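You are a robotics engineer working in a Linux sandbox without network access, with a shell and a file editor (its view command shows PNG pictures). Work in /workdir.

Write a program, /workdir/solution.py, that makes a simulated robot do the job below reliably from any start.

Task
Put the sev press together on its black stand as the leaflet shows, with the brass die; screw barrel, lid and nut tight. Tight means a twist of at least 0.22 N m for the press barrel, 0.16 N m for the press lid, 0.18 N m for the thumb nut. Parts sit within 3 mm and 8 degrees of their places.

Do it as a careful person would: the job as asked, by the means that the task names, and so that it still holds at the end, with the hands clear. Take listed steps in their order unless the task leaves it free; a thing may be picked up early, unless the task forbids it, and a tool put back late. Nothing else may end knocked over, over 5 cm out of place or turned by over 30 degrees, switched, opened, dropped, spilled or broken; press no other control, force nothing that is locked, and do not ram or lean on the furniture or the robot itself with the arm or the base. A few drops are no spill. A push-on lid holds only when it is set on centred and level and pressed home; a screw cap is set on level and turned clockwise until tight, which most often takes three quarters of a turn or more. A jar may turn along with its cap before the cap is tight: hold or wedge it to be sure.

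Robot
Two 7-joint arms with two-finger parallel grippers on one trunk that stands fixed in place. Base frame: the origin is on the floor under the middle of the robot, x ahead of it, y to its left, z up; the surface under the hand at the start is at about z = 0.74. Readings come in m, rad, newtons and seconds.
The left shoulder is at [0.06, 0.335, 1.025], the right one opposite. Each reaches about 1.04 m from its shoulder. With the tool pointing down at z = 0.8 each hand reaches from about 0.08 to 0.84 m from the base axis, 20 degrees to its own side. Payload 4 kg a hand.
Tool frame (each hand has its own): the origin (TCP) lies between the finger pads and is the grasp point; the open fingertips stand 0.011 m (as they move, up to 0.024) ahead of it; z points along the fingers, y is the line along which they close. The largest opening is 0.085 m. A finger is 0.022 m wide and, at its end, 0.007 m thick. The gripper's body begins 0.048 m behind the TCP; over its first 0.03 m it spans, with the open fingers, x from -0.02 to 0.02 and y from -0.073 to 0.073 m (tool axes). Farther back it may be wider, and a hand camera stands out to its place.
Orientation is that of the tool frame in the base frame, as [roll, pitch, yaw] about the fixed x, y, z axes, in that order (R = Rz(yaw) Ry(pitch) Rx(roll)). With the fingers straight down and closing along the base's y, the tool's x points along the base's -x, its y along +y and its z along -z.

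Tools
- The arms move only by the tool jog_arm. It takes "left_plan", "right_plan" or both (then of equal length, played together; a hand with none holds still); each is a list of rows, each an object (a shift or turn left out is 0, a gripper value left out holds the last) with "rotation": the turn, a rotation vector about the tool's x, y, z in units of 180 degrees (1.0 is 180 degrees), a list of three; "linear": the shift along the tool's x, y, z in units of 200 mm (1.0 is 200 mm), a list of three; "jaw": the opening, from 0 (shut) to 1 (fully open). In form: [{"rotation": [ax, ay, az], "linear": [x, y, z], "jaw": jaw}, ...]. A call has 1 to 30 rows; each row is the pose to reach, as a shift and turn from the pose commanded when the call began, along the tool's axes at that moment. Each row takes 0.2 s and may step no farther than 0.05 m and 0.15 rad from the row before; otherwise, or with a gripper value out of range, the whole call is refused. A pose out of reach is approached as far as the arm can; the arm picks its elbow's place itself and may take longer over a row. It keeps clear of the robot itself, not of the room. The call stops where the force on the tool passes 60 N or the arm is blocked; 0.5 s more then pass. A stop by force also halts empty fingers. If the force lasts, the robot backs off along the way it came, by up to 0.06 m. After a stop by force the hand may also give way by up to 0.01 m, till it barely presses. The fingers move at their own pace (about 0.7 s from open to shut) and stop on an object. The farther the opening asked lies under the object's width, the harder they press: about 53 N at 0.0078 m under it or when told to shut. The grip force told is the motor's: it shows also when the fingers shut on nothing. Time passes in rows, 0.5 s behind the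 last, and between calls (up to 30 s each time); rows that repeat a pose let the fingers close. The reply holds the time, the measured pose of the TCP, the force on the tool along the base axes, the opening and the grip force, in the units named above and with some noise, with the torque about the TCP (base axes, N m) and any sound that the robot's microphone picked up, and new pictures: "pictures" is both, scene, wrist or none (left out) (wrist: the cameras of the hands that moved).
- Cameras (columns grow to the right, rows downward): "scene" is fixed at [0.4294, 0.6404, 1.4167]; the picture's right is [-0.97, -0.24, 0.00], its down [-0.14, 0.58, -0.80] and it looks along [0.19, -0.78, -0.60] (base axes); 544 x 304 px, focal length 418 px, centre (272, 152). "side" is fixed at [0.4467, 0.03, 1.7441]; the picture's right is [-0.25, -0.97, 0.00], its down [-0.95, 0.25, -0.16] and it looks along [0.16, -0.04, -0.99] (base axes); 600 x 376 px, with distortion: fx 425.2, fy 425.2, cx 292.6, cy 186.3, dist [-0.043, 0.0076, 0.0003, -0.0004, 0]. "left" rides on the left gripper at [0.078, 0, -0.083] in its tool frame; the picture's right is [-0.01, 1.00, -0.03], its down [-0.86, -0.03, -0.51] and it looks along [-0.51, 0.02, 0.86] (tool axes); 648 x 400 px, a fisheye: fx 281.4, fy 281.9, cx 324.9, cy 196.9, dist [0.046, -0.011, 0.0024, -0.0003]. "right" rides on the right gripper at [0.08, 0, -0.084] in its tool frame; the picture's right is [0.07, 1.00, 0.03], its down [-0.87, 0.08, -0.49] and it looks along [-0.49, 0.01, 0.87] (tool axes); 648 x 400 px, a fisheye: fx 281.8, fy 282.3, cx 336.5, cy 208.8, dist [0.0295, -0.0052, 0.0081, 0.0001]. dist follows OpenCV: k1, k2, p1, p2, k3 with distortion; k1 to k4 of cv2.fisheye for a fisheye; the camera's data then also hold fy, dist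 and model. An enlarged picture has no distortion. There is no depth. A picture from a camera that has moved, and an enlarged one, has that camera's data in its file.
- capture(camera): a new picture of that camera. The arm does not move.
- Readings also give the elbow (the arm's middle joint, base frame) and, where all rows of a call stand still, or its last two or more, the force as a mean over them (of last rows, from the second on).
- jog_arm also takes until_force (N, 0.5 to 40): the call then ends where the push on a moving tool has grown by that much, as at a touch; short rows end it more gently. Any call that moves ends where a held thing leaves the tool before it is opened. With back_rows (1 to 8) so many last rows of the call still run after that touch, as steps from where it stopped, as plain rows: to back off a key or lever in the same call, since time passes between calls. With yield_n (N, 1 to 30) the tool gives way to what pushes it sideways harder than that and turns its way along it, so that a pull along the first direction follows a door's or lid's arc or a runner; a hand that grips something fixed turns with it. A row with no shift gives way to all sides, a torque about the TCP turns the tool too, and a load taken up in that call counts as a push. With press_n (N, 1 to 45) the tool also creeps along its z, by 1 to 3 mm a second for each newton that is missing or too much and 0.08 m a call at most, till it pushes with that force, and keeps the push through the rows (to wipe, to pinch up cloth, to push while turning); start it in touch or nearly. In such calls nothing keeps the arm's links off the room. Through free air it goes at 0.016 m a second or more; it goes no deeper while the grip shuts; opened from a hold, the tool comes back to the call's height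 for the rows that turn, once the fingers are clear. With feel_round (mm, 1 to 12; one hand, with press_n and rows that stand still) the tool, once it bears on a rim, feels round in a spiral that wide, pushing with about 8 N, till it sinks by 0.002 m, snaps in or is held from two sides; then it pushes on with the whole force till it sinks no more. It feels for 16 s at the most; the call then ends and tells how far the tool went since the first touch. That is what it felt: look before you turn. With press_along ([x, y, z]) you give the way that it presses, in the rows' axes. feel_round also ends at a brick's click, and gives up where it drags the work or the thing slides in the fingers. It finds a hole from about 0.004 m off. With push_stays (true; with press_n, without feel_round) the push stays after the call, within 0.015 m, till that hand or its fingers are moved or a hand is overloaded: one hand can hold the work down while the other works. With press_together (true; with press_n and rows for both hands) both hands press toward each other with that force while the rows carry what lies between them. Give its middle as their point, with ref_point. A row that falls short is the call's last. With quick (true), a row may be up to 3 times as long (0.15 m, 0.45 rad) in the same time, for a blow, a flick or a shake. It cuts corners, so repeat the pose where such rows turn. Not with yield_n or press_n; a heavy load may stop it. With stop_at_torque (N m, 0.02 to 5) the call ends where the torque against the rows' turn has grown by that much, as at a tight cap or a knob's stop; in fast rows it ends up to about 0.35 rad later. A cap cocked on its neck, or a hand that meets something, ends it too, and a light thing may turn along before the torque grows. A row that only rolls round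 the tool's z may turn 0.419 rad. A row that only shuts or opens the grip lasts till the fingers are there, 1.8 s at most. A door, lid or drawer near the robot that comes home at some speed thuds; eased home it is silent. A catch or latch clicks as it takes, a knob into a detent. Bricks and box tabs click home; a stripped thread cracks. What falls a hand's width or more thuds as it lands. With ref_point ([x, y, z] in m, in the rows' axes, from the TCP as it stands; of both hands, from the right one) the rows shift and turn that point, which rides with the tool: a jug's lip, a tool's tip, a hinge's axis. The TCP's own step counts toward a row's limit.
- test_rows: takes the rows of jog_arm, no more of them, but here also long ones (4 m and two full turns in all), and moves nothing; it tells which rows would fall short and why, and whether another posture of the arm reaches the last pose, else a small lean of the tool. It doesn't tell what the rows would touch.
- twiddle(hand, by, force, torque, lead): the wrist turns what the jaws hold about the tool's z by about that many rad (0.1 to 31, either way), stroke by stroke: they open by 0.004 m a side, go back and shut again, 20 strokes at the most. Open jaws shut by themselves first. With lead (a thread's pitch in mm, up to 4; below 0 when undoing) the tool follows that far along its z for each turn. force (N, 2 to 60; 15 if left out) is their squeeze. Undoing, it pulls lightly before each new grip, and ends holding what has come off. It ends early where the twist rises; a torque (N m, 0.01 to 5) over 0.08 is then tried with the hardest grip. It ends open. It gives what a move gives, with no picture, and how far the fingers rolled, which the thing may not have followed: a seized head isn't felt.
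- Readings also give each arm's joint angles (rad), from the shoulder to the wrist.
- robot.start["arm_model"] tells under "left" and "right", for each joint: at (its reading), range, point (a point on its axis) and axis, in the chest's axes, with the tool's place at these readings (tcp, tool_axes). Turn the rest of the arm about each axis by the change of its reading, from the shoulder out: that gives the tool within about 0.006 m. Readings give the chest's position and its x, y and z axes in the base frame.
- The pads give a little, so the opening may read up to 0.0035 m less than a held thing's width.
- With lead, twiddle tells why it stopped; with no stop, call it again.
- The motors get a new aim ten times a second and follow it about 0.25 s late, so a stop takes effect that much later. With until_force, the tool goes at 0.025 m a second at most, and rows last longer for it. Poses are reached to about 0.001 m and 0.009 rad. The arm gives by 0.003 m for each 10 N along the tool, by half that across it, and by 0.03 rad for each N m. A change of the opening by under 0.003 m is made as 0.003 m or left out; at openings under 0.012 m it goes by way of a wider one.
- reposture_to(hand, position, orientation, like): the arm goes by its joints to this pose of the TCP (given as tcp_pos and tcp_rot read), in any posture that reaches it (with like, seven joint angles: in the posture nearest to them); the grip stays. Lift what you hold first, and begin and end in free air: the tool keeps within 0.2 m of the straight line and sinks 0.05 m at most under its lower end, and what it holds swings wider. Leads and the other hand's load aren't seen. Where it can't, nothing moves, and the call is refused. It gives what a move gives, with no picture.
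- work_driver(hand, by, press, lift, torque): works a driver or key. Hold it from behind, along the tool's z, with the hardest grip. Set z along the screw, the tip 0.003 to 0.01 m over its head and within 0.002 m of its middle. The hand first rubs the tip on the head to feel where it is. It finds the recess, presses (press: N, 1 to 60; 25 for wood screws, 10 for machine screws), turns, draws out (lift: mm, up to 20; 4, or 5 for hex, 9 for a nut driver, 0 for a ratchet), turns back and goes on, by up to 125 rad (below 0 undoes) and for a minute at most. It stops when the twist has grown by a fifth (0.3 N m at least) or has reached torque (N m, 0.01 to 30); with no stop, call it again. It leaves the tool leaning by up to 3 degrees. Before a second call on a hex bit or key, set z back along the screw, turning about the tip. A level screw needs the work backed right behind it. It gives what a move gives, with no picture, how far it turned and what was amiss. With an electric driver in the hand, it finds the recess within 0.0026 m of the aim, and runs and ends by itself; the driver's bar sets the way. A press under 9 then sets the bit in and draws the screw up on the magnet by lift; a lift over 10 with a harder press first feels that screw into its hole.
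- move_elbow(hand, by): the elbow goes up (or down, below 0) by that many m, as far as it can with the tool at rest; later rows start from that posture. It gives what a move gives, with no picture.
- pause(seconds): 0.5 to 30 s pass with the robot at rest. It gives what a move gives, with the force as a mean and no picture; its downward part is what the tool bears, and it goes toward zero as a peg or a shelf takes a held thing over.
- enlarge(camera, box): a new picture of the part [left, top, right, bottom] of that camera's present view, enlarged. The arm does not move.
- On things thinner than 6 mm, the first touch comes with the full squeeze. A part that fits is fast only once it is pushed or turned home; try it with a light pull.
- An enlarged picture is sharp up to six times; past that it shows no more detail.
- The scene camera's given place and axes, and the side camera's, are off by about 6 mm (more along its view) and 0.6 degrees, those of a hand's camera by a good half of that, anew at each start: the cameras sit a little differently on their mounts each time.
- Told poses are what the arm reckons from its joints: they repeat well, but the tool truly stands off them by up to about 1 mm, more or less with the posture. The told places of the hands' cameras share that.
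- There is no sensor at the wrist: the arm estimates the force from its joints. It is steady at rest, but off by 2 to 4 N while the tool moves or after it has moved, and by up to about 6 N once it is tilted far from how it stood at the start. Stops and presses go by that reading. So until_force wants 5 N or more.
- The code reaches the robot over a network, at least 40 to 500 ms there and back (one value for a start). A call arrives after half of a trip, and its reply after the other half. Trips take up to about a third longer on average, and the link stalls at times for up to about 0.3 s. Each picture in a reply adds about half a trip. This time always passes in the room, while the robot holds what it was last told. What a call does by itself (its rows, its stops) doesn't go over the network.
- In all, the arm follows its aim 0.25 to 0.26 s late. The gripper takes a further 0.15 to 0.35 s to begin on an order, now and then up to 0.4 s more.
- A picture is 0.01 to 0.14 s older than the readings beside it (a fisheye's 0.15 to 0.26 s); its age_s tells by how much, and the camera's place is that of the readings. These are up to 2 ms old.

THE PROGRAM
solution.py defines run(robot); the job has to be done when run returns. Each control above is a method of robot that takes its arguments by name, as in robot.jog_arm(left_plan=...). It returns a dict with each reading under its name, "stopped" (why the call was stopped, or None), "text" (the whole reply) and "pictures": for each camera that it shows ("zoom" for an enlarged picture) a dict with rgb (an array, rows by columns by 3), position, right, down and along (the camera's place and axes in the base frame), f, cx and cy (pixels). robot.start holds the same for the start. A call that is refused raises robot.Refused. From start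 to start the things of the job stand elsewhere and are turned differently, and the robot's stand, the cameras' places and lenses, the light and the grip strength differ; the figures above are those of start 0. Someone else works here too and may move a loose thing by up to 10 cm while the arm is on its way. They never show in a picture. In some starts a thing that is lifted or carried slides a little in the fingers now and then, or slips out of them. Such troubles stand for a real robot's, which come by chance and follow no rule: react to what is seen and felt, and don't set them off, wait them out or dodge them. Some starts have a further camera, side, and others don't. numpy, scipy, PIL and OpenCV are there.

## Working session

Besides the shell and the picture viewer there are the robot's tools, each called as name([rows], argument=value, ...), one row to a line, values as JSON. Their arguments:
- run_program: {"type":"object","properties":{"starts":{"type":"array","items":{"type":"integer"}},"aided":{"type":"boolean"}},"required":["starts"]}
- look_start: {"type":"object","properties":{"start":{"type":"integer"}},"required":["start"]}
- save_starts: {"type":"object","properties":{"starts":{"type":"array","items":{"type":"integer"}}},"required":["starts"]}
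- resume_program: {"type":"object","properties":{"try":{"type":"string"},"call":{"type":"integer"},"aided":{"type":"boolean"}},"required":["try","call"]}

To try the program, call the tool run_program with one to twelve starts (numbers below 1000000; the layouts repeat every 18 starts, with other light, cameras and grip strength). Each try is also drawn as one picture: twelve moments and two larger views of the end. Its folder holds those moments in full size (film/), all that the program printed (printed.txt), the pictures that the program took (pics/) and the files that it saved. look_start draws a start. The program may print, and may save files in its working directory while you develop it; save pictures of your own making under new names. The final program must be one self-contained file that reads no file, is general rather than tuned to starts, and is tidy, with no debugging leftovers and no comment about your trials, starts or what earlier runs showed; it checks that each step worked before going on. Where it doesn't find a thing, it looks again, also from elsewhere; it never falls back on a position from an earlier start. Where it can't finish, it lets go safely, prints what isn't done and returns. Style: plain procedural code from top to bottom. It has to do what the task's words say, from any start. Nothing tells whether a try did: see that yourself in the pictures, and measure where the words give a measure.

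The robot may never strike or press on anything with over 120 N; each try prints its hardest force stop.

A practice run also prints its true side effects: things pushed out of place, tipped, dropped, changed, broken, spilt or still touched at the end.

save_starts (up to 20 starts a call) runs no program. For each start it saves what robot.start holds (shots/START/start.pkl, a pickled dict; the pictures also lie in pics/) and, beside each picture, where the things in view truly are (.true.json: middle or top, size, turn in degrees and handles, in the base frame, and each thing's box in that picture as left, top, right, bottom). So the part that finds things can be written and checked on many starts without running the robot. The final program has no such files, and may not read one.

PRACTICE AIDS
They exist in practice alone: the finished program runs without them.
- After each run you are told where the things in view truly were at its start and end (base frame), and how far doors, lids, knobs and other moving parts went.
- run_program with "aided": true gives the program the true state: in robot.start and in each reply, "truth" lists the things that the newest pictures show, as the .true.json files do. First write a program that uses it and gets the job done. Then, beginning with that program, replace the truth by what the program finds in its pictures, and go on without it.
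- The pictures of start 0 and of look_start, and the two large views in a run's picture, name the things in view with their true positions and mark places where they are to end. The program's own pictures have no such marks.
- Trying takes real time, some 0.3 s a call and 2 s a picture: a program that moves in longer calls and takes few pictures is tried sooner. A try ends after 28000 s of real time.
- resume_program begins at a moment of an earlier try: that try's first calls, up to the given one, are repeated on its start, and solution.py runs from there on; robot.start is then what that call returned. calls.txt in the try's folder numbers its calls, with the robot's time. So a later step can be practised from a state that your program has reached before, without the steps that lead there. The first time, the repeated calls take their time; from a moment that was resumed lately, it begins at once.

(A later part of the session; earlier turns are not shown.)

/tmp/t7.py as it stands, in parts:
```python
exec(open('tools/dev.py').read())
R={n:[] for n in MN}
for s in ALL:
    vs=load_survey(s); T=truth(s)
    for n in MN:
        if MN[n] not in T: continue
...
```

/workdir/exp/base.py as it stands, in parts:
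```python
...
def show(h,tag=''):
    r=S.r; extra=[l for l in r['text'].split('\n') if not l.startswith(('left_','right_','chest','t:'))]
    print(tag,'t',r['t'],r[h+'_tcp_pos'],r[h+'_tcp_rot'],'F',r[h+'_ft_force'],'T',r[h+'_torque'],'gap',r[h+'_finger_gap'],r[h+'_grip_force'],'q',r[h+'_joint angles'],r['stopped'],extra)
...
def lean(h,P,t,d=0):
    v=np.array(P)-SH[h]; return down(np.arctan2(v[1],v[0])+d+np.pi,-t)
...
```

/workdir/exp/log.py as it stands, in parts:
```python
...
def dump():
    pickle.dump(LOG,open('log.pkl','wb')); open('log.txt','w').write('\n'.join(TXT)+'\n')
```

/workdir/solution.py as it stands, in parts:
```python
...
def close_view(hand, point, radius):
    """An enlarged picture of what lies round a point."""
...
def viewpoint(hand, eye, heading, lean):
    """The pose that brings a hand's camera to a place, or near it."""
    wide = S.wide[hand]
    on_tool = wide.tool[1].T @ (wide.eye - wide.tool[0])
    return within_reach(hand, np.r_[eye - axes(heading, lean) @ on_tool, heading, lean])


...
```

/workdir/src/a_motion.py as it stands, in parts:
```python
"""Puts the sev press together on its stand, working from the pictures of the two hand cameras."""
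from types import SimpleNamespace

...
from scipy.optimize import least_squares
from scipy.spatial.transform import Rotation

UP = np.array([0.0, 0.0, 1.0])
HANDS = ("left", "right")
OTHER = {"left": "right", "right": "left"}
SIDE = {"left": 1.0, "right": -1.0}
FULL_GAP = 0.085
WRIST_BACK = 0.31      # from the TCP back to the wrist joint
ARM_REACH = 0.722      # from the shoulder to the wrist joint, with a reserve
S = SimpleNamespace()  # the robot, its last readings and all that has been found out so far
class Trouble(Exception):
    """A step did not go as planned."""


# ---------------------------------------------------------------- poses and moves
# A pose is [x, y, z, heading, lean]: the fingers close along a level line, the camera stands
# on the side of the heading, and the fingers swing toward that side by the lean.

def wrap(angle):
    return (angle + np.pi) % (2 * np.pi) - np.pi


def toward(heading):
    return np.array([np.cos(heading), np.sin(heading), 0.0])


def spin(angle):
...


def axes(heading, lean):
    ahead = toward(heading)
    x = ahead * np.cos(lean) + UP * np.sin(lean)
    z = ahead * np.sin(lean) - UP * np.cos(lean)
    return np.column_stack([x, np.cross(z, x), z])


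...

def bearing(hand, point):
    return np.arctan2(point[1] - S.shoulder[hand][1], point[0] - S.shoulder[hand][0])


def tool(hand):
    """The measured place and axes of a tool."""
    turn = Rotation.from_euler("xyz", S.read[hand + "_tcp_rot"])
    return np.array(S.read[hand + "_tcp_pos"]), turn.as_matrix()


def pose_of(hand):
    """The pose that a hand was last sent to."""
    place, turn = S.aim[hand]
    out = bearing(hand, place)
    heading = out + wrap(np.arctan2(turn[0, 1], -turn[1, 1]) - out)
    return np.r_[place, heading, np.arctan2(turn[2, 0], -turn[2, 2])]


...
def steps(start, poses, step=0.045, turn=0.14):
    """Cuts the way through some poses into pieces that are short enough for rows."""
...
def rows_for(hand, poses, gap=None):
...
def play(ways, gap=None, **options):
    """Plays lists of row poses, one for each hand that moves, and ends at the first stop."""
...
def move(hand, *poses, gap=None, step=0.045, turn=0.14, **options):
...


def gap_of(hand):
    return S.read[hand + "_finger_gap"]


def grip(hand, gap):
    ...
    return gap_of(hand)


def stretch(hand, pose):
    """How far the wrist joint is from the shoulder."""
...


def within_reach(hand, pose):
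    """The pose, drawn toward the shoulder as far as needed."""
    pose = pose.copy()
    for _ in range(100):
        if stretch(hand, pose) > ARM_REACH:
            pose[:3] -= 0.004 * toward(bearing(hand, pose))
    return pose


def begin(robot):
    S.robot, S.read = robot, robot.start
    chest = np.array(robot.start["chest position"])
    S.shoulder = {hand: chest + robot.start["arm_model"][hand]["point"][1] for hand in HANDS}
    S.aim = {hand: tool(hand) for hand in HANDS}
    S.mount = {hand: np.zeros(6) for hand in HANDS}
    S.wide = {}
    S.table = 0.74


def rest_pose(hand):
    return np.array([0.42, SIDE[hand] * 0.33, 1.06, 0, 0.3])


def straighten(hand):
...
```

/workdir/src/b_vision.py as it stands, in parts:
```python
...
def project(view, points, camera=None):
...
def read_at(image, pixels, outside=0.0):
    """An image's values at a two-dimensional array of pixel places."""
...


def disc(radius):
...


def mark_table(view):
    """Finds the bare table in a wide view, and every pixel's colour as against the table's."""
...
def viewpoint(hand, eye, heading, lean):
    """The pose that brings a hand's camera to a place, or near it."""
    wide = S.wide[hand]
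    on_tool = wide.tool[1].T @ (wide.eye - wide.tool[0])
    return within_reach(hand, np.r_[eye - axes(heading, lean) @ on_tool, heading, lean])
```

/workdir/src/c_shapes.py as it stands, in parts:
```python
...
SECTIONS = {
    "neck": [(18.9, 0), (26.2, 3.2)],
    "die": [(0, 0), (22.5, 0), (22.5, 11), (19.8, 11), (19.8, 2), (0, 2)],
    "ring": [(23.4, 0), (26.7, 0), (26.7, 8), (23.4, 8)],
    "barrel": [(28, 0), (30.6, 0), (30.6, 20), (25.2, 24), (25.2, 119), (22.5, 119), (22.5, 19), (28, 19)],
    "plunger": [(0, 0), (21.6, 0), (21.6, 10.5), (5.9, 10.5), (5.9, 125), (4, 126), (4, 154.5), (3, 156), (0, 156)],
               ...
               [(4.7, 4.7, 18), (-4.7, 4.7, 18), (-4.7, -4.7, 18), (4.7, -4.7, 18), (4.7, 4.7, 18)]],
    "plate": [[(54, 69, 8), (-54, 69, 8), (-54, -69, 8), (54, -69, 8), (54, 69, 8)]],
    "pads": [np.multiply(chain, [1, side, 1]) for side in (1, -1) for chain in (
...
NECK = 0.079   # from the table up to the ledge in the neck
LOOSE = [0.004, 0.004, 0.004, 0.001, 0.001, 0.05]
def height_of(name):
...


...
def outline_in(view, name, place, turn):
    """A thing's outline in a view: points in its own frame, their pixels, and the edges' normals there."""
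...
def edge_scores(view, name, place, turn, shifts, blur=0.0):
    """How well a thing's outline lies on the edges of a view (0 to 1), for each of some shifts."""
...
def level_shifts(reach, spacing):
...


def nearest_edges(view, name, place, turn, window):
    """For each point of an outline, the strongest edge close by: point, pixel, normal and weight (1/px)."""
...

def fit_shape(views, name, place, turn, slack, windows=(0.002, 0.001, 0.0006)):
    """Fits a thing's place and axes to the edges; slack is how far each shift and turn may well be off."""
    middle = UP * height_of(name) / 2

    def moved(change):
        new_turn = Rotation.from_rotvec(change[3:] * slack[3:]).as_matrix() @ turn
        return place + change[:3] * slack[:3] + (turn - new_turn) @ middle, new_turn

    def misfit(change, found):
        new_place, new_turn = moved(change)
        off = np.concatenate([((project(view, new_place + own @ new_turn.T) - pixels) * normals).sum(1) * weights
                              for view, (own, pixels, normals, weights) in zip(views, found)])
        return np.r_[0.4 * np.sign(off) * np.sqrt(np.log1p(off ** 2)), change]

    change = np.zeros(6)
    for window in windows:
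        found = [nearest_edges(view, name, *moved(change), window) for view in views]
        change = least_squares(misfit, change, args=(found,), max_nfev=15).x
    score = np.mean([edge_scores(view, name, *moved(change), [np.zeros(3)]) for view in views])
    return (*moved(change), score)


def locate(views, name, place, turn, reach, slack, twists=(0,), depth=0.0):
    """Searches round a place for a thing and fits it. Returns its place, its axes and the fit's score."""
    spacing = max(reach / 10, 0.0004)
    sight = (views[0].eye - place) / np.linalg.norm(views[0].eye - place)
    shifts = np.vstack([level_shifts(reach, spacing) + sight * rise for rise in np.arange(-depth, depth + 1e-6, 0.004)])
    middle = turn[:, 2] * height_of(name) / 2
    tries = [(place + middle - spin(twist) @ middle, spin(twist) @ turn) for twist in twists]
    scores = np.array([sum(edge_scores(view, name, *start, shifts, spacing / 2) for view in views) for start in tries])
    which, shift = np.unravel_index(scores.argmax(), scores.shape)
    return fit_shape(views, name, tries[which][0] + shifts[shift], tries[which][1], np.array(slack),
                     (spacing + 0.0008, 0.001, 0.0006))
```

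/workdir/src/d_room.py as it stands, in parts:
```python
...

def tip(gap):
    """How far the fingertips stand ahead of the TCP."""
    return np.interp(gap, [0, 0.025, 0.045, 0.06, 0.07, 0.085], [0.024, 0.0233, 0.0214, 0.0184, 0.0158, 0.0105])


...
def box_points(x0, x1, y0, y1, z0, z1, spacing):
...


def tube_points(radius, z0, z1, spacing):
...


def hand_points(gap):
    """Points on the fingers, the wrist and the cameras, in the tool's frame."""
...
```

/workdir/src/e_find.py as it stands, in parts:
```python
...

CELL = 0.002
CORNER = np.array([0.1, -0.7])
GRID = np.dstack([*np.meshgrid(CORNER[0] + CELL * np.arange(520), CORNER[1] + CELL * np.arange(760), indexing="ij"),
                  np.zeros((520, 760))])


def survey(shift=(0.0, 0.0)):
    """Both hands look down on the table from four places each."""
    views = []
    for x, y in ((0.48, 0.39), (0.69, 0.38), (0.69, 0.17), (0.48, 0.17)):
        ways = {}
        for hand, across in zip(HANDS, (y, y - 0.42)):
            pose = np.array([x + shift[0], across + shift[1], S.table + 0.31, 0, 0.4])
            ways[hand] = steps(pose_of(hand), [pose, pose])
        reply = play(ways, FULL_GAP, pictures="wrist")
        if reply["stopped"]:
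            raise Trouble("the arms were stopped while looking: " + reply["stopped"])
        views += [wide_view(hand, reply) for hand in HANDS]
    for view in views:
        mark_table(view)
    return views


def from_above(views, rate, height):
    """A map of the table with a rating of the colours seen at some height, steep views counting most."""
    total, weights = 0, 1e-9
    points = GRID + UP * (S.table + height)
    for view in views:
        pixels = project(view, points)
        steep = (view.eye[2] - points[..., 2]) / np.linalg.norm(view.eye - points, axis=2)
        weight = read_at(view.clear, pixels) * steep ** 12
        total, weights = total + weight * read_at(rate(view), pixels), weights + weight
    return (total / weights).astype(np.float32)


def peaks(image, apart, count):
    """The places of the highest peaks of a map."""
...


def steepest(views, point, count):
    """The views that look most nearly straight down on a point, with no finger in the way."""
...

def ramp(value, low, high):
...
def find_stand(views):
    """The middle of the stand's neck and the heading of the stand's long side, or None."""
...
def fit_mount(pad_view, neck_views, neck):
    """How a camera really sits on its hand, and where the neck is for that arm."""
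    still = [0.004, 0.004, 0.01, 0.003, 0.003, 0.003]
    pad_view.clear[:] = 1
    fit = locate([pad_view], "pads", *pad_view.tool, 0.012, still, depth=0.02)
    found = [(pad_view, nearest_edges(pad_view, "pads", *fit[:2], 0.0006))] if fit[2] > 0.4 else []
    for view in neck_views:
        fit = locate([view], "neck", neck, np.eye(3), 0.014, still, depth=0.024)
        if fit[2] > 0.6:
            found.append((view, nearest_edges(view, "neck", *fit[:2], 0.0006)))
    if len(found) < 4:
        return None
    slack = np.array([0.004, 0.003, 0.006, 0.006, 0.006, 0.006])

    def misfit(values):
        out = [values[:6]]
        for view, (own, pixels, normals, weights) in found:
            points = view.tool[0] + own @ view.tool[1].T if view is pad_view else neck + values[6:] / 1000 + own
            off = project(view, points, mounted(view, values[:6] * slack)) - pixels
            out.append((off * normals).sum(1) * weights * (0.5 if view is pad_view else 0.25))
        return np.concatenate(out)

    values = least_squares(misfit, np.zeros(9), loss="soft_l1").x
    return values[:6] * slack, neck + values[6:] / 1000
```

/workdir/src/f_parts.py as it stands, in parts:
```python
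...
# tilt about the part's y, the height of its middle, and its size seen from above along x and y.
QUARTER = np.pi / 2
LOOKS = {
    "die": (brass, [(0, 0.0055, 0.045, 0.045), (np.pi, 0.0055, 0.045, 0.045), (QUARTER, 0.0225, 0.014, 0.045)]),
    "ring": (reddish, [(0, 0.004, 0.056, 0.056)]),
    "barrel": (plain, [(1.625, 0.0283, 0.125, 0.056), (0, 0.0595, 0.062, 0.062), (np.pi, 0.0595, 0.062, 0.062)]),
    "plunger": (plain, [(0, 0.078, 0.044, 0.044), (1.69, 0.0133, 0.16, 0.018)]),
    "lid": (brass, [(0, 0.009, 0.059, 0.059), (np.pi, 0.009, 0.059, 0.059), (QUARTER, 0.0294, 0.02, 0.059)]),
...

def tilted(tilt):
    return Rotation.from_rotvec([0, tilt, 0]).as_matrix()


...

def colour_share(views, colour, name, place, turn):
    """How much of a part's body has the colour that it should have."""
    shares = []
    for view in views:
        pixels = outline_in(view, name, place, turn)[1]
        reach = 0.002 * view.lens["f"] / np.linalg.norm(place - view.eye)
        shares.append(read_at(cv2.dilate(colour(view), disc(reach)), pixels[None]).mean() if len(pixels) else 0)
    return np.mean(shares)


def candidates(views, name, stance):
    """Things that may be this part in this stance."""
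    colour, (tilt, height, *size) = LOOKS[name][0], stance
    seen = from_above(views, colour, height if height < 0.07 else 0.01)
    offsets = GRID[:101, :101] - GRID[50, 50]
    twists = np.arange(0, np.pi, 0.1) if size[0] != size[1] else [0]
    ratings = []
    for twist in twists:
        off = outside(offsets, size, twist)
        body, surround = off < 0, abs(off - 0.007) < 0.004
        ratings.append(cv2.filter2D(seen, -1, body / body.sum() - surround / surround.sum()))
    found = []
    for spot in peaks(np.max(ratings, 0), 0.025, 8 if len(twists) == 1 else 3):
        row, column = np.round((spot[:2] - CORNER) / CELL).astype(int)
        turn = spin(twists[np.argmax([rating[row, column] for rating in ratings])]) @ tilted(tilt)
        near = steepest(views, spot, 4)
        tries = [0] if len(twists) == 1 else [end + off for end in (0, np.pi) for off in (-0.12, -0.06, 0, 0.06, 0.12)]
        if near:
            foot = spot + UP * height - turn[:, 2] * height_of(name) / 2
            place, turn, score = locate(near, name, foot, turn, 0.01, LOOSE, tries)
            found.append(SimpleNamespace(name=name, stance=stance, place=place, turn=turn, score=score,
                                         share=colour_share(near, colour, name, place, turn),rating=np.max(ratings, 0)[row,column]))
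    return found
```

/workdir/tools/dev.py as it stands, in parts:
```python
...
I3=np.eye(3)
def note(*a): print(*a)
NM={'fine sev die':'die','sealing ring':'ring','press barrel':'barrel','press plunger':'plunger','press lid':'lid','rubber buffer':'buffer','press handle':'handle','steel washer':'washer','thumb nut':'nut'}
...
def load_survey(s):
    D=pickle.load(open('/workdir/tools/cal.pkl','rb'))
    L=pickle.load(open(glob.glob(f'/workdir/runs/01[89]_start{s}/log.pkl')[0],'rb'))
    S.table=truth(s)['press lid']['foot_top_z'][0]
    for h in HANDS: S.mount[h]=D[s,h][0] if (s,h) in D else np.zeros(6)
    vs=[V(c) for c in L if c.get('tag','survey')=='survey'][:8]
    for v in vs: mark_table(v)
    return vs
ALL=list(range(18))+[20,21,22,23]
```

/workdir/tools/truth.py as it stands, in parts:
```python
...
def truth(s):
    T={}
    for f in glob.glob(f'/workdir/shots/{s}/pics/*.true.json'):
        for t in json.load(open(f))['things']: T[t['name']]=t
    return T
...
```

View /tmp/a.png

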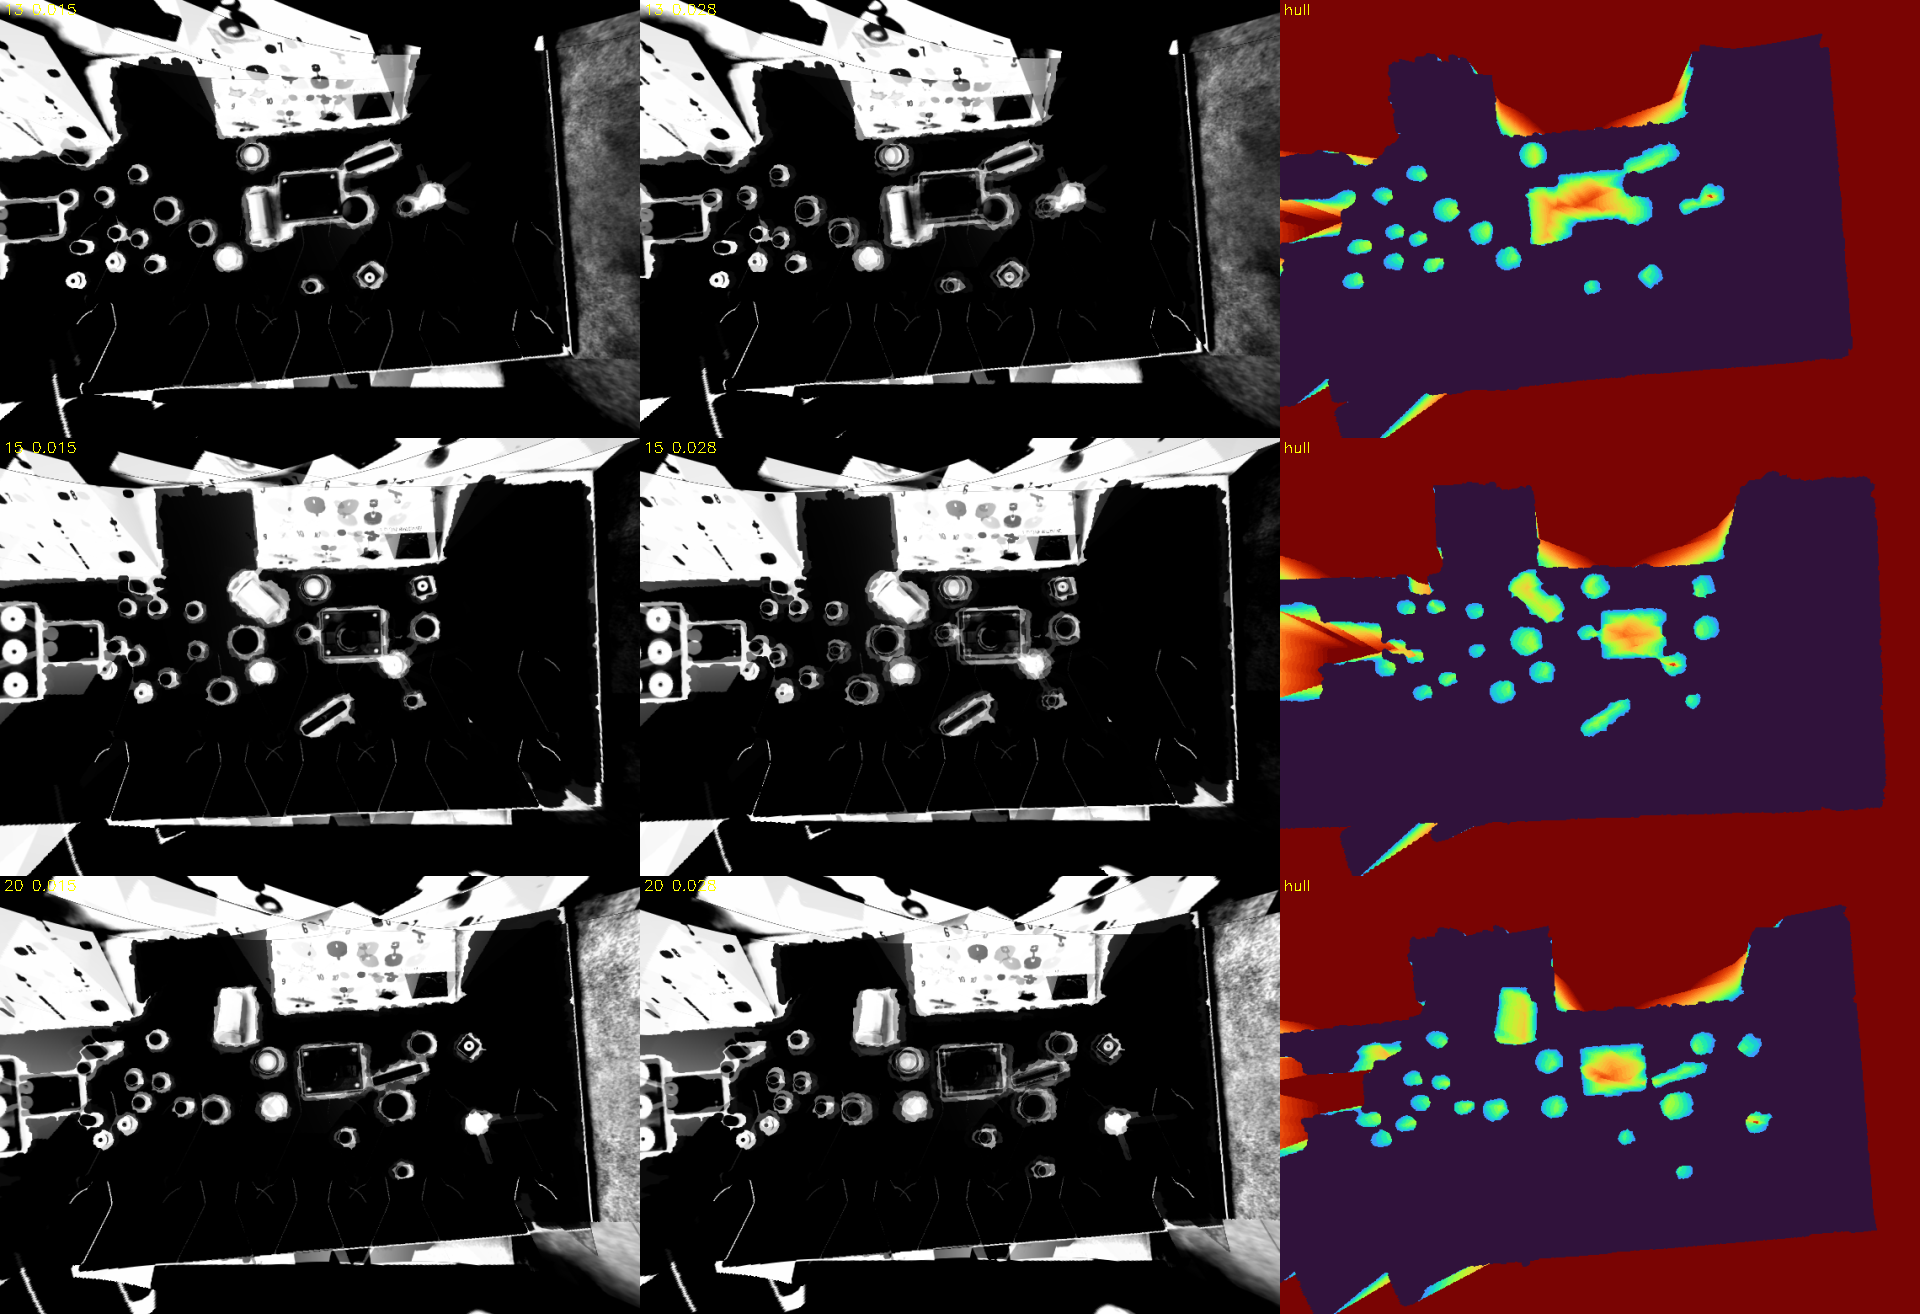

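```bash
cd /workdir && python - <<'E'
s=open('src/a_motion.py').read()
s=s.replace('''from scipy.spatial.transform import Rotation
''','''from scipy.spatial import cKDTree
from scipy.spatial.transform import Rotation
''')
s=s.replace('''HANDS = (''','''QUARTER = np.pi / 2
HANDS = (''',1)
s=s.replace('''# A pose is [x, y, z, heading, lean]: the fingers close along a level line, the camera stands
# on the side of the heading, and the fingers swing toward that side by the lean.
''','''# A pose is [x, y, z, heading, lean, roll]. The camera stands on the side of the heading, and the
# fingers swing toward that side by the lean. With no roll they close along a level line.
''')
a=s.index('def axes('); b=s.index('def bearing')
s=s[:a]+'''def tilted(angle):
    return Rotation.from_rotvec([0, angle, 0]).as_matrix()


def axes(heading, lean, roll=0.0):
    return Rotation.from_euler("ZXY", [heading, roll, -lean]).as_matrix() * [1, -1, -1]


def shifted(pose, by):
    return np.r_[pose[:3] + by, pose[3:]]


'''+s[b:]
s=s.replace('''    out = bearing(hand, place)
    heading = out + wrap(np.arctan2(turn[0, 1], -turn[1, 1]) - out)
    return np.r_[place, heading, np.arctan2(turn[2, 0], -turn[2, 2])]
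''','''    heading, roll, back = Rotation.from_matrix(turn * [1, -1, -1]).as_euler("ZXY")
    return np.r_[place, outward(hand, place, heading), -back, roll]
''')
s=s.replace('''def tool(hand):''','''def outward(hand, point, heading):
    """A heading, counted so that the wrist never turns through its stop."""
    return bearing(hand, point) + wrap(heading - bearing(hand, point))


def tool(hand):''')
s=s.replace('1.06, 0, 0.3])','1.06, 0, 0.3, 0])')
s=s.replace('''    for _ in range(100):
        if stretch(hand, pose) > ARM_REACH:
            pose[:3] -= 0.004 * toward(bearing(hand, pose))
    return pose''','''    for _ in range(20):
        excess = stretch(hand, pose) - ARM_REACH
        if excess <= 0:
            break
        pose[:3] -= (excess + 0.0005) * toward(bearing(hand, pose))
    return pose''')
open('src/a_motion.py','w').write(s)

s=open('src/b_vision.py').read()
s=s.replace('on_tool, heading, lean])','on_tool, heading, lean, 0])')
open('src/b_vision.py','w').write(s)

s=open('src/c_shapes.py').read()
s=s.replace('twists=(0,), depth=0.0):','twists=(0,), depth=0.0, about=UP):')
s=s.replace('''    tries = [(place + middle - spin(twist) @ middle, spin(twist) @ turn) for twist in twists]
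''','''    tries = [(place + middle - twist @ middle, twist @ turn)
             for twist in Rotation.from_rotvec(np.outer(twists, about)).as_matrix()]
''')
s=s.replace('''    "plate": [[''','''    "rest": [[(20, 20, 4), (-20, 20, 4), (-20, -20, 4), (20, -20, 4), (20, 20, 4)],
             [(12, 4, 14), (18, 4, 14), (18, -4, 14), (12, -4, 14)],
             [(-12, 4, 14), (-18, 4, 14), (-18, -4, 14), (-12, -4, 14)]],
    "plate": [[''')
open('src/c_shapes.py','w').write(s)

s=open('src/d_room.py').read()
s=s.replace('''def tip(gap):''','''CELL = 0.002
CORNER = np.array([0.1, -0.7])
GRID = np.dstack([*np.meshgrid(CORNER[0] + CELL * np.arange(520), CORNER[1] + CELL * np.arange(760), indexing="ij"),
                  np.zeros((520, 760))])
COARSE = GRID[2::5, 2::5]
LEVELS = np.array([2, 11, 19, 28, 40, 55, 72, 85, 110, 135, 160, 180, 200, 220, 235, 250, 270]) / 1000


def tip(gap):''')
s+='''

def body_points(name):
    """Points on a part, in its own frame."""
    if name == "handle":
        return box_points(-0.011, 0.011, -0.06, 0.06, 0, 0.018, 0.012)
    section = np.array(SECTIONS[name]) / 1000
    return np.vstack([tube_points(max(radius, next_radius), height, next_height, 0.012)
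                      for (radius, height), (next_radius, next_height) in zip(section, section[1:]) if next_height > height])


def fine(coarse):
    return cv2.resize(coarse.astype(np.float32), GRID.shape[1::-1])


def outside(offsets, size, twist, radius=None):
    """How far some offsets from its middle lie outside a rectangle with round corners."""
    radius = radius or min(size) / 2
    beyond = np.maximum(abs(offsets @ spin(twist))[..., :2] - np.array(size) / 2 + radius, 0)
    return np.hypot(beyond[..., 0], beyond[..., 1]) - radius


def off_plate(points):
    return outside(points - S.stand, (0.138, 0.108), S.long_side, 0.001)


def carve(views):
    """How high things may be at the most: no bare table shows through them in any view."""
    heights, solid = np.zeros(GRID.shape[:2]), np.ones(GRID.shape[:2], bool)
    for low, high in zip(LEVELS, LEVELS[1:]):
        for view in views:
            solid &= read_at(view.bare * view.clear, fine(project(view, COARSE + UP * (S.table + low)))) < 0.5
        heights[solid] = high
    return heights


def map_room(built, without=None):
    """Maps how far each place is from the things that reach each level."""
    heights = S.heights * (off_plate(GRID) > 0.01)
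    if without:
        heights *= off_part(without) > (0.028 if on_rest(without) else 0.016)
    rows = np.arange(len(heights))[:, None] * CELL
    behind_bare = rows - np.maximum.accumulate(np.where(heights == 0, rows, -9), axis=0)
    heights = np.minimum(heights, 0.03 + 1.8 * behind_bare) * (behind_bare < 9)   # the leaflets lean back
    for part in S.lying.values():
        if not without or part.name != without.name:
            off, top = off_part(part), part.stance[1] + min(part.stance[1], height_of(part.name) / 2 + 0.02)
            if part.name == "plunger" and part.stance[0] == 0:
                off += 0.013
            heights = np.maximum(heights, top * (off < 0))
    offsets = GRID - S.stand
    from_axis = np.hypot(offsets[..., 0], offsets[..., 1])
    for shown, off, top in ((True, off_plate(GRID), 0.01), (True, from_axis - 0.037, 0.071), (True, from_axis - 0.027, 0.084),
                            (True, outside(offsets, (0.122, 0.028), S.long_side, 0.001), 0.071),
                            ("barrel" in built, from_axis - 0.03, 0.196), ("plunger" in built, from_axis - 0.013, 0.247),
                            ("handle" in built, outside(offsets, (0.124, 0.026), S.handle), 0.233)):
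        heights = np.maximum(heights, shown * top * (off < 0))
    S.room = np.dstack([cv2.distanceTransform((heights <= level).astype(np.uint8), cv2.DIST_L2, 5) * CELL
                        for level in LEVELS[:-1]])


def placed(pose, points):
    return pose[:3] + points @ axes(*pose[3:]).T


def clearance(pose, points):
    """How far some points that ride with a tool stay from the things on the table."""
    points = placed(pose, points)
    rows, columns = np.clip(np.round((points[:, :2] - CORNER) / CELL), 0, np.array(GRID.shape[:2]) - 1).astype(int).T
    above = np.maximum(points[:, 2:] - S.table - LEVELS[1:], 0)
    return np.sqrt((S.room[rows, columns] ** 2 + above ** 2).min())


def route(hand, start, goal, points):
    """Row poses for a way that goes up, across and down, no higher than the things between ask for."""
    way = np.array([start] + steps(start, [goal], 0.03))
    for pose in way:
        pose[2] += max(S.table + 0.035 - placed(pose, points)[:, 2].min(), 0)
        while clearance(within_reach(hand, pose), points) < 0.02 and pose[2] < S.table + 0.42:
            pose[2] += 0.01
    heights = ndimage.maximum_filter1d(way[:, 2], 3)
    way[:, 2] = np.minimum(np.maximum.accumulate(heights), np.maximum.accumulate(heights[::-1])[::-1])
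    return steps(start, [within_reach(hand, pose) for pose in steps(start, [*way, goal])[:-1]] + [goal, goal])
'''
open('src/d_room.py','w').write(s)

s=open('src/e_find.py').read()
a=s.index('CELL = 0.002'); b=s.index('def survey')
s=s[:a]+s[b:]
s=s.replace('S.table + 0.31, 0, 0.4])','S.table + 0.31, 0, 0.4, 0])')
s=s.replace('''    points = GRID + UP * (S.table + height)
    for view in views:
        pixels = project(view, points)
        steep = (view.eye[2] - points[..., 2]) / np.linalg.norm(view.eye - points, axis=2)
        weight = read_at(view.clear, pixels) * steep ** 12
''','''    points = COARSE + UP * (S.table + height)
    for view in views:
        pixels = fine(project(view, points))
        steep = (view.eye[2] - points[..., 2]) / np.linalg.norm(view.eye - points, axis=2)
        weight = read_at(view.clear, pixels) * fine(steep ** 12)
''')
open('src/e_find.py','w').write(s)

s=open('src/f_parts.py').read()
s=s.replace('QUARTER = np.pi / 2\n','')
a=s.index('def tilted'); b=s.index('def colour_share')
s=s[:a]+'''def middle_of(part):
    return part.place + part.turn[:, 2] * height_of(part.name) / 2


def twist_of(turn):
    return np.arctan2(-turn[0, 1], turn[1, 1])


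def off_part(part):
    return outside(GRID - middle_of(part), part.stance[2:], twist_of(part.turn))


def on_rest(part):
    return part.stance == LOOKS["washer"][1][0]


'''+s[b:]
s=s.replace('''    seen = from_above(views, colour, height if height < 0.07 else 0.01)
''','''    taken = (S.heights > 0).astype(np.uint8)
    large = cv2.morphologyEx(taken * (off_plate(GRID) > 0), cv2.MORPH_OPEN, np.ones((60, 60)))
    seen = from_above(views, colour, height if height < 0.07 else 0.01) * (taken > large)
''')
s=s.replace('''    for spot in peaks(np.max(ratings, 0), 0.025, 8 if len(twists) == 1 else 3):
''','''    count = (4 if len(twists) > 1 else 7) * (2 if colour is plain else 1)
    for spot in peaks(np.max(ratings, 0) * (1 - cv2.dilate(large, disc(6))), 0.025, count):
''')
open('src/f_parts.py','w').write(s)
s=open('tools/dev.py').read()
s=s.replace('''    for v in vs: mark_table(v)
''','''    for v in vs: mark_table(v)
    try: C=pickle.load(open('/tmp/stands2.pkl','rb'))
    except Exception: C={}
    if s not in C: C[s]=find_stand(vs); pickle.dump(C,open('/tmp/stands2.pkl','wb'))
    S.stand,S.long_side=C[s]; S.handle=S.long_side; S.heights=carve(vs)
''').replace('def note(*a): print(*a)','def note(*a): pass')
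open('tools/dev.py','w').write(s)
E
sed -i "s/for n in MN:$/for n in R:/; s/R={n:\[\] for n in MN}/R={n:[] for n in sys.argv[1:]}/" /tmp/t7.py; time python /tmp/t7.py barrel plunger washer die
python - <<'E'
exec(open('/workdir/tools/dev.py').read())
import os
print(sorted(int(x) for x in os.listdir('/workdir/shots')))
for s in (20,23):
    A,B=truth(s),truth(s-18); print([(k[-6:],int(1e3*np.hypot(*np.subtract(A[k]['centre'],B[k]['centre'])[:2])),A[k]['yaw']-B[k]['yaw']) for k in A if k in B and 'yaw' in A[k]])
E
```

```text
barrel t 4.2 maxerr 9
  worst true: 2 NONE | 4 NONE | 10 NONE | 8 0.15 0.67 0.65 8 | 15 0.2 0.89 0.64 9 | 12 0.25 0.73 0.59 6
  best false: 8 0.28 0.66 0.68 ? | 10 0.26 0.65 0.57 ? | 2 0.24 0.68 0.61 ? | 6 0.21 0.77 0.53 ? | 0 0.17 0.92 0.4 ?
  wrong first: [2, 4, 8, 10]
plunger t 2.1 maxerr 9
  worst true: 13 0.27 0.76 0.56 9 | 6 0.39 0.82 0.94 4 | 11 0.41 0.85 0.81 1 | 2 0.43 0.84 0.75 4 | 1 0.45 0.89 0.82 1 | 12 0.45 0.9 0.9 2
  best false: 16 0.35 0.63 0.76 star die | 22 0.32 0.63 0.7 star die | 4 0.32 0.61 0.75 star die | 7 0.3 0.62 0.86 star die | 12 0.34 0.54 0.41 l washer
  wrong first: []
washer t 1.4 maxerr 7
  worst true: 2 0.49 0.6 0.57 3 | 0 0.42 0.79 0.72 3 | 9 0.61 0.69 0.52 1 | 6 0.5 0.9 0.75 5 | 3 0.57 0.93 0.72 5 | 10 0.63 0.86 0.65 5
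  best false: 14 0.61 0.93 0.58 ? | 0 0.59 0.95 0.61 ? | 15 0.59 0.92 0.59 d collar | 16 0.57 0.94 0.58 d collar | 8 0.56 0.92 0.68 ?
  wrong first: [0, 2]
die t 0.9 maxerr 5
  worst true: 5 0.61 0.81 0.96 5 | 9 0.65 0.82 0.89 3 | 2 0.71 0.83 0.92 1 | 16 0.78 0.82 0.52 0 | 4 0.71 0.91 0.94 2 | 1 0.73 0.9 0.97 3
  best false: 17 0.42 0.94 0.45 ress lid | 11 0.41 0.96 0.45 ress lid | 13 0.41 0.91 0.48 ress lid | 5 0.38 0.97 0.46 ress lid | 15 0.4 0.91 0.44 ress lid
  wrong first: []
[0, 1, 2, 3, 4, 5, 6, 7, 8, 9, 10, 11, 12, 13, 14, 15, 16, 17, 18, 19, 20, 21, 22, 23, 1000, 1001, 1002, 50003, 50004, 777777]
[('ev die', 0, 0.0), ('g ring', 0, 0.0), ('lunger', 0, 0.0), ('buffer', 0, 0.0), ('handle', 0, 0.0), ('washer', 0, 0.0), ('barrel', 1, 0.0), ('ss lid', 0, 0.0), ('mb nut', 0, 0.0), ('ar die', 0, 0.0), ('on die', 0, 0.0), ('spacer', 0, 0.0), ('r rest', 0, 0.0)]
[('ev die', 0, 0.0), ('g ring', 0, 0.0), ('lunger', 0, 0.0), ('buffer', 0, 0.0), ('handle', 0, 0.0), ('washer', 1, 0.0), ('barrel', 0, 0.0), ('ss lid', 1, 0.0), ('mb nut', 0, 0.0), ('ar die', 0, 0.0), ('on die', 0, 0.0), ('spacer', 0, 0.0)]
real	4m0.258s
user	4m1.595s
sys	0m3.909s
```

```bash
cd /workdir && python - <<'E'
s=open('src/a_motion.py').read()
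s=s.replace('''def within_reach(hand, pose):''','''def strain(hand, pose):
    """How awkward a pose is for an arm with its elbow up; infinite where it can't be had."""
    turn = axes(*pose[3:])
    wrist = pose[:3] - turn[:, 2] * WRIST_BACK
    length = stretch(hand, pose)
    if not 0.28 < length <= ARM_REACH:
        return np.inf
    slope = (np.arcsin((wrist - S.shoulder[hand])[2] / length)
             - np.arccos((length ** 2 + FOREARM ** 2 - UPPER_ARM ** 2) / (2 * length * FOREARM)))
    forearm = (toward(bearing(hand, wrist)) * np.cos(slope) + UP * np.sin(slope)) @ turn
    bend, roll = np.arccos(forearm[2]), np.arctan2(forearm[1], forearm[0])
    if bend > 1.9 or abs(roll) > 2.7:
        return np.inf
    return 15 * max(length - 0.69, 0) + 3 * max(0.35 - bend, 0) + 0.12 * roll ** 2


def within_reach(hand, pose):''')
s=s.replace('''WRIST_BACK = 0.31 ''','''UPPER_ARM, FOREARM = 0.42, 0.315
WRIST_BACK = 0.31 ''')
s=s.replace('''def gap_of(hand):''','''def can_follow(hand, poses):
    chosen = [poses[k] for k in np.unique(np.linspace(0, len(poses) - 1, 30).astype(int))]
    try:
        text = call("test_rows", **{hand + "_plan": rows_for(hand, chosen)})["text"]
    except S.robot.Refused as refusal:
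        note("test refused", refusal)
        return False
    note("test", text[:150])
    return "every row is in reach" in text


def gap_of(hand):''')
s=s.replace('np.array([0.42, SIDE[hand] * 0.33, 1.06, 0, 0.3, 0])','np.array([0.4, SIDE[hand] * 0.4, 1.06, 0, 0.3, 0])')
s=s.replace('''    S.wide = {}
''','''    S.wide, S.axis, S.lying, S.holds = {}, {}, {}, {}
    S.built, S.foreign = [], []
    S.handle = 0.0
''')
open('src/a_motion.py','w').write(s)

s=open('src/c_shapes.py').read()
a=s.index('def fit_shape')
s=s[:a]+'''def fit_shape(views, name, place, turn, slack, frame, windows):
    """Fits a thing's place and axes to the edges; slack is how far each shift and turn may well be off."""
    middle = UP * height_of(name) / 2

    def moved(change):
        new_turn = Rotation.from_rotvec(frame @ (change[3:] * slack[3:])).as_matrix() @ turn
        return place + frame @ (change[:3] * slack[:3]) + (turn - new_turn) @ middle, new_turn

    def misfit(change, found):
        new_place, new_turn = moved(change)
        off = np.concatenate([((project(view, new_place + own @ new_turn.T) - pixels) * normals).sum(1) * weights
                              for view, (own, pixels, normals, weights) in zip(views, found)])
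        return np.r_[0.4 * np.sign(off) * np.sqrt(np.log1p(off ** 2)), change]

    change = np.zeros(6)
    for window in windows:
        found = [nearest_edges(view, name, *moved(change), window) for view in views]
        change = least_squares(misfit, change, args=(found,), max_nfev=15).x
    place, turn = moved(change)
    score = np.mean([edge_scores(view, name, place, turn, [np.zeros(3)]) for view in views])
    return SimpleNamespace(name=name, place=place, turn=turn, score=score)


def locate(views, name, place, turn, reach, slack, twists=(0,), depth=0.0, frame=LEVEL):
    """Searches for a thing along a frame's x and y, round its z, and in depth, and fits it."""
    spacing = max(reach / 10, 0.0004)
    sight = (views[0].eye - place) / np.linalg.norm(views[0].eye - place)
    shifts = np.vstack([level_shifts(reach, spacing) @ frame.T + sight * rise
                        for rise in np.arange(-depth, depth + 1e-6, 0.004)])
    middle = turn[:, 2] * height_of(name) / 2
    tries = [(place + middle - twist @ middle, twist @ turn)
             for twist in Rotation.from_rotvec(np.outer(twists, frame[:, 2])).as_matrix()]
    scores = np.array([sum(edge_scores(view, name, *start, shifts, spacing / 2) for view in views) for start in tries])
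    which, shift = np.unravel_index(scores.argmax(), scores.shape)
    return fit_shape(views, name, tries[which][0] + shifts[shift], tries[which][1], np.array(slack), frame,
                     (spacing + 0.0008, 0.001, 0.0006))
'''
open('src/c_shapes.py','w').write(s)
s=open('src/a_motion.py').read()
s=s.replace('QUARTER = np.pi / 2','LEVEL = np.eye(3)\nQUARTER = np.pi / 2')
open('src/a_motion.py','w').write(s)

s=open('src/e_find.py').read()
a=s.index('    found = []\n    for spot in peaks(rating, 0.06, 3)'); b=s.index('    if len(found) < 4:')
s=s[:a]+'''    found = []
    for spot in peaks(rating, 0.06, 3):
        near = steepest(views, spot + UP * NECK, 4)
        if len(near) > 1:
            found += [(locate(near, "neck", spot + UP * (NECK + rise), LEVEL, 0.018, LOOSE), near)
                      for rise in (-0.012, -0.006, 0, 0.006, 0.012)]
    if not found:
        return None
    neck, near = max(found, key=lambda fit: fit[0].score)
    plate = locate(near, "plate", neck.place - UP * NECK, LEVEL, 0.01, LOOSE, np.arange(-1.57, 1.57, 0.04))
    note("stand", neck.place, neck.score, plate.score)
    return (neck.place, twist_of(plate.turn) + QUARTER) if min(neck.score, plate.score) > 0.3 else None


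def fit_mount(pad_view, neck_views, neck):
    """How a camera really sits on its hand, and where the neck is for that arm; None if they don't show."""
    still = [0.004, 0.004, 0.01, 0.003, 0.003, 0.003]
    pad_view.clear[:] = 1
    fits = [(pad_view, locate([pad_view], "pads", *pad_view.tool, 0.012, still, depth=0.02), 0.4)]
    fits += [(view, locate([view], "neck", neck, LEVEL, 0.014, still, depth=0.024), 0.6) for view in neck_views]
    note("mount scores", np.array([fit.score for _, fit, _ in fits]))
    found = [(view, nearest_edges(view, fit.name, fit.place, fit.turn, 0.0006))
             for view, fit, least in fits if fit.score > least]
'''+s[b:]
open('src/e_find.py','w').write(s)

s=open('src/f_parts.py').read()
s=s.replace(', (np.pi, 0.0595, 0.062, 0.062)]),',']),')
s=s.replace('np.ones((60, 60))','np.ones((85, 85))')
a=s.index('def colour_share'); b=s.index('def candidates')
s=s[:a]+'''def colour_share(views, part):
    """How much of a part's outline has the colour that it should have."""
    shares = []
    for view in views:
        pixels = outline_in(view, part.name, part.place, part.turn)[1]
        rating = cv2.dilate(LOOKS[part.name][0](view), disc(1.5))
        shares.append(read_at(rating, pixels[None]).mean() if len(pixels) else 0)
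    return np.mean(shares)


def fit_stance(views, name, stance, spot, twist, reach, twists):
    """Fits a part that rests on the table, or on the stand's plate, round a spot."""
    turn = spin(twist) @ tilted(stance[0])
    middle = np.r_[spot[:2], S.table + stance[1] + 0.008 * (off_plate(spot) < 0)]
    askew = 0.05 if off_plate(spot) < max(stance[2:]) / 2 else 0.003
    part = locate(views, name, middle - turn[:, 2] * height_of(name) / 2, turn, reach,
                  [0.004, 0.004, 0.0007 + 0.04 * askew, askew, askew, 0.05], twists if stance[2] != stance[3] else [0])
    part.stance = stance
    return part


'''+s[b:]
a=s.index('        turn = spin(twists[np.argmax')
s=s[:a]+'''        twist = twists[np.argmax([rating[row, column] for rating in ratings])]
        near = steepest(views, spot, 4)
        if near and all(np.hypot(*(spot - place)[:2]) > 0.02 for place in S.foreign):
            part = fit_stance(near, name, stance, spot, twist, 0.012, np.add.outer([0, np.pi], np.linspace(-0.14, 0.14, 5)))
            part.merit = part.score * ramp(colour_share(near, part), 0.4, 0.9)
            found += [part] * int(part.merit > 0.08)
    return sorted(found, key=lambda part: -part.merit)


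def look_round(shift):
    """Surveys the table anew, with the tall parts that still lie on it."""
    views = survey(shift)
    S.heights = carve(views)
    S.lying = {name: part for name in ("barrel", "plunger") if name not in S.built
               for part in candidates(views, name, LOOKS[name][1][0])[:1]}
    map_room(S.built)
    return views


def look_closely(hand, point, radius, distance):
    """Two enlarged pictures of a point, from above and at a slant."""
    views, heading = [], bearing(hand, point)
    for back, lean in ((0, 0.55), (0.5 * distance, 0.7)):
        pose = viewpoint(hand, point + UP * distance - toward(heading) * back, heading, lean)
        if views and np.linalg.norm(pose[:3] - views[0].tool[0]) < 0.3 * distance:
            pose = shifted(pose, toward(heading + SIDE[hand] * 2) * 0.3 * distance)
        travel(hand, pose, FULL_GAP)
        views.append(close_view(hand, point, radius))
    return views


def inspect(guess):
    """Looks closely at what may be a part. Returns the part in the stance that fits best, or None."""
    name, middle = guess.name, middle_of(guess)
    hand = "left" if middle[1] > 0 else "right"
    park(OTHER[hand])
    distance = S.table + (0.42 if np.hypot(*(middle - S.stand)[:2]) < 0.2 and S.built else 0.34) - middle[2]
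    views = look_closely(hand, middle, max(*guess.stance[2:], height_of(name) / 2) / 2 + 0.022, distance)
    fits = []
    for stance in LOOKS[name][1]:
        twists = np.add.outer([0, np.pi], np.linspace(-0.12, 0.12, 9)) if stance == guess.stance else np.arange(0, 6.28, 0.15)
        fits.append(fit_stance(views, name, stance, middle, twist_of(guess.turn), 0.012, twists))
    part = max(fits, key=lambda fit: (fit.score - 0.3) * len(outline_in(views[1], name, fit.place, fit.turn)[0]))
    if on_rest(part):
        rest = locate(views, "rest", part.place - UP * 0.014, LEVEL, 0.003, LOOSE, np.arange(0, np.pi, 0.03))
        part.turn, part.score = rest.turn, min(part.score, rest.score + 0.2)
        note("rest", rest.score)
    note("inspect", name, np.array([fit.score for fit in fits]), part.stance[0], middle_of(part), twist_of(part.turn))
    return part if part.score > PARTS[name].sure else None


def find(name):
    for shift in SURVEY_SHIFTS:
        views = look_round(shift)
        found = candidates(views, name, LOOKS[name][1][0])
        if shift != SURVEY_SHIFTS[0] or not found or found[0].merit < PARTS[name].sure:
            found += [part for stance in LOOKS[name][1][1:] for part in candidates(views, name, stance)]
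        for guess in sorted(found, key=lambda part: -part.merit)[:3]:
            note("guess", name, guess.stance[0], middle_of(guess), guess.score, guess.merit)
            part = inspect(guess)
            if part:
                return part
    raise Lost(f"the {name} is nowhere to be seen")
'''
open('src/f_parts.py','w').write(s)
s=open('src/e_find.py').read()
s=s.replace('''def survey(shift=(0.0, 0.0)):
    """Both hands look down on the table from four places each."""
    views = []
''','''SURVEY_SHIFTS = [(0, 0), (-0.12, -0.1), (0.02, 0.08)]


def survey(shift):
    """Both hands look down on the table from four places each."""
    for hand in HANDS:
        park(hand)
    views = []
''').replace('''            ways[hand] = steps(pose_of(hand), [pose, pose])''','''            ways[hand] = steps(pose_of(hand), [within_reach(hand, pose)] * 2)''')
open('src/e_find.py','w').write(s)
s=open('src/a_motion.py').read()
s=s.replace('''    """A step did not go as planned."""
''','''    """A step did not go as planned, and may be tried again."""


class Lost(Exception):
    """The job can't go on."""
''')
open('src/a_motion.py','w').write(s)
s=open('src/d_room.py').read()
s+='''

def riding(hand, gap):
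    """Points on a hand and on what it holds."""
    hold = S.holds.get(hand)
    return np.vstack([hand_points(gap), load_points(hold)]) if hold else hand_points(gap)


def travel(hand, goal, gap=None):
    """Goes to a pose, over whatever lies between."""
    reply = play({hand: route(hand, pose_of(hand), goal, riding(hand, max(gap or 0, gap_of(hand))))}, gap)
    if reply["stopped"]:
        raise Trouble(f"the {hand} arm was stopped on its way: {reply['stopped']}")
    place, turn = tool(hand)
    if np.linalg.norm(place - goal[:3]) > 0.006 or np.abs(turn - axes(*goal[3:])).max() > 0.05:
        S.aim[hand] = place, turn
        raise Trouble(f"the {hand} arm fell short")


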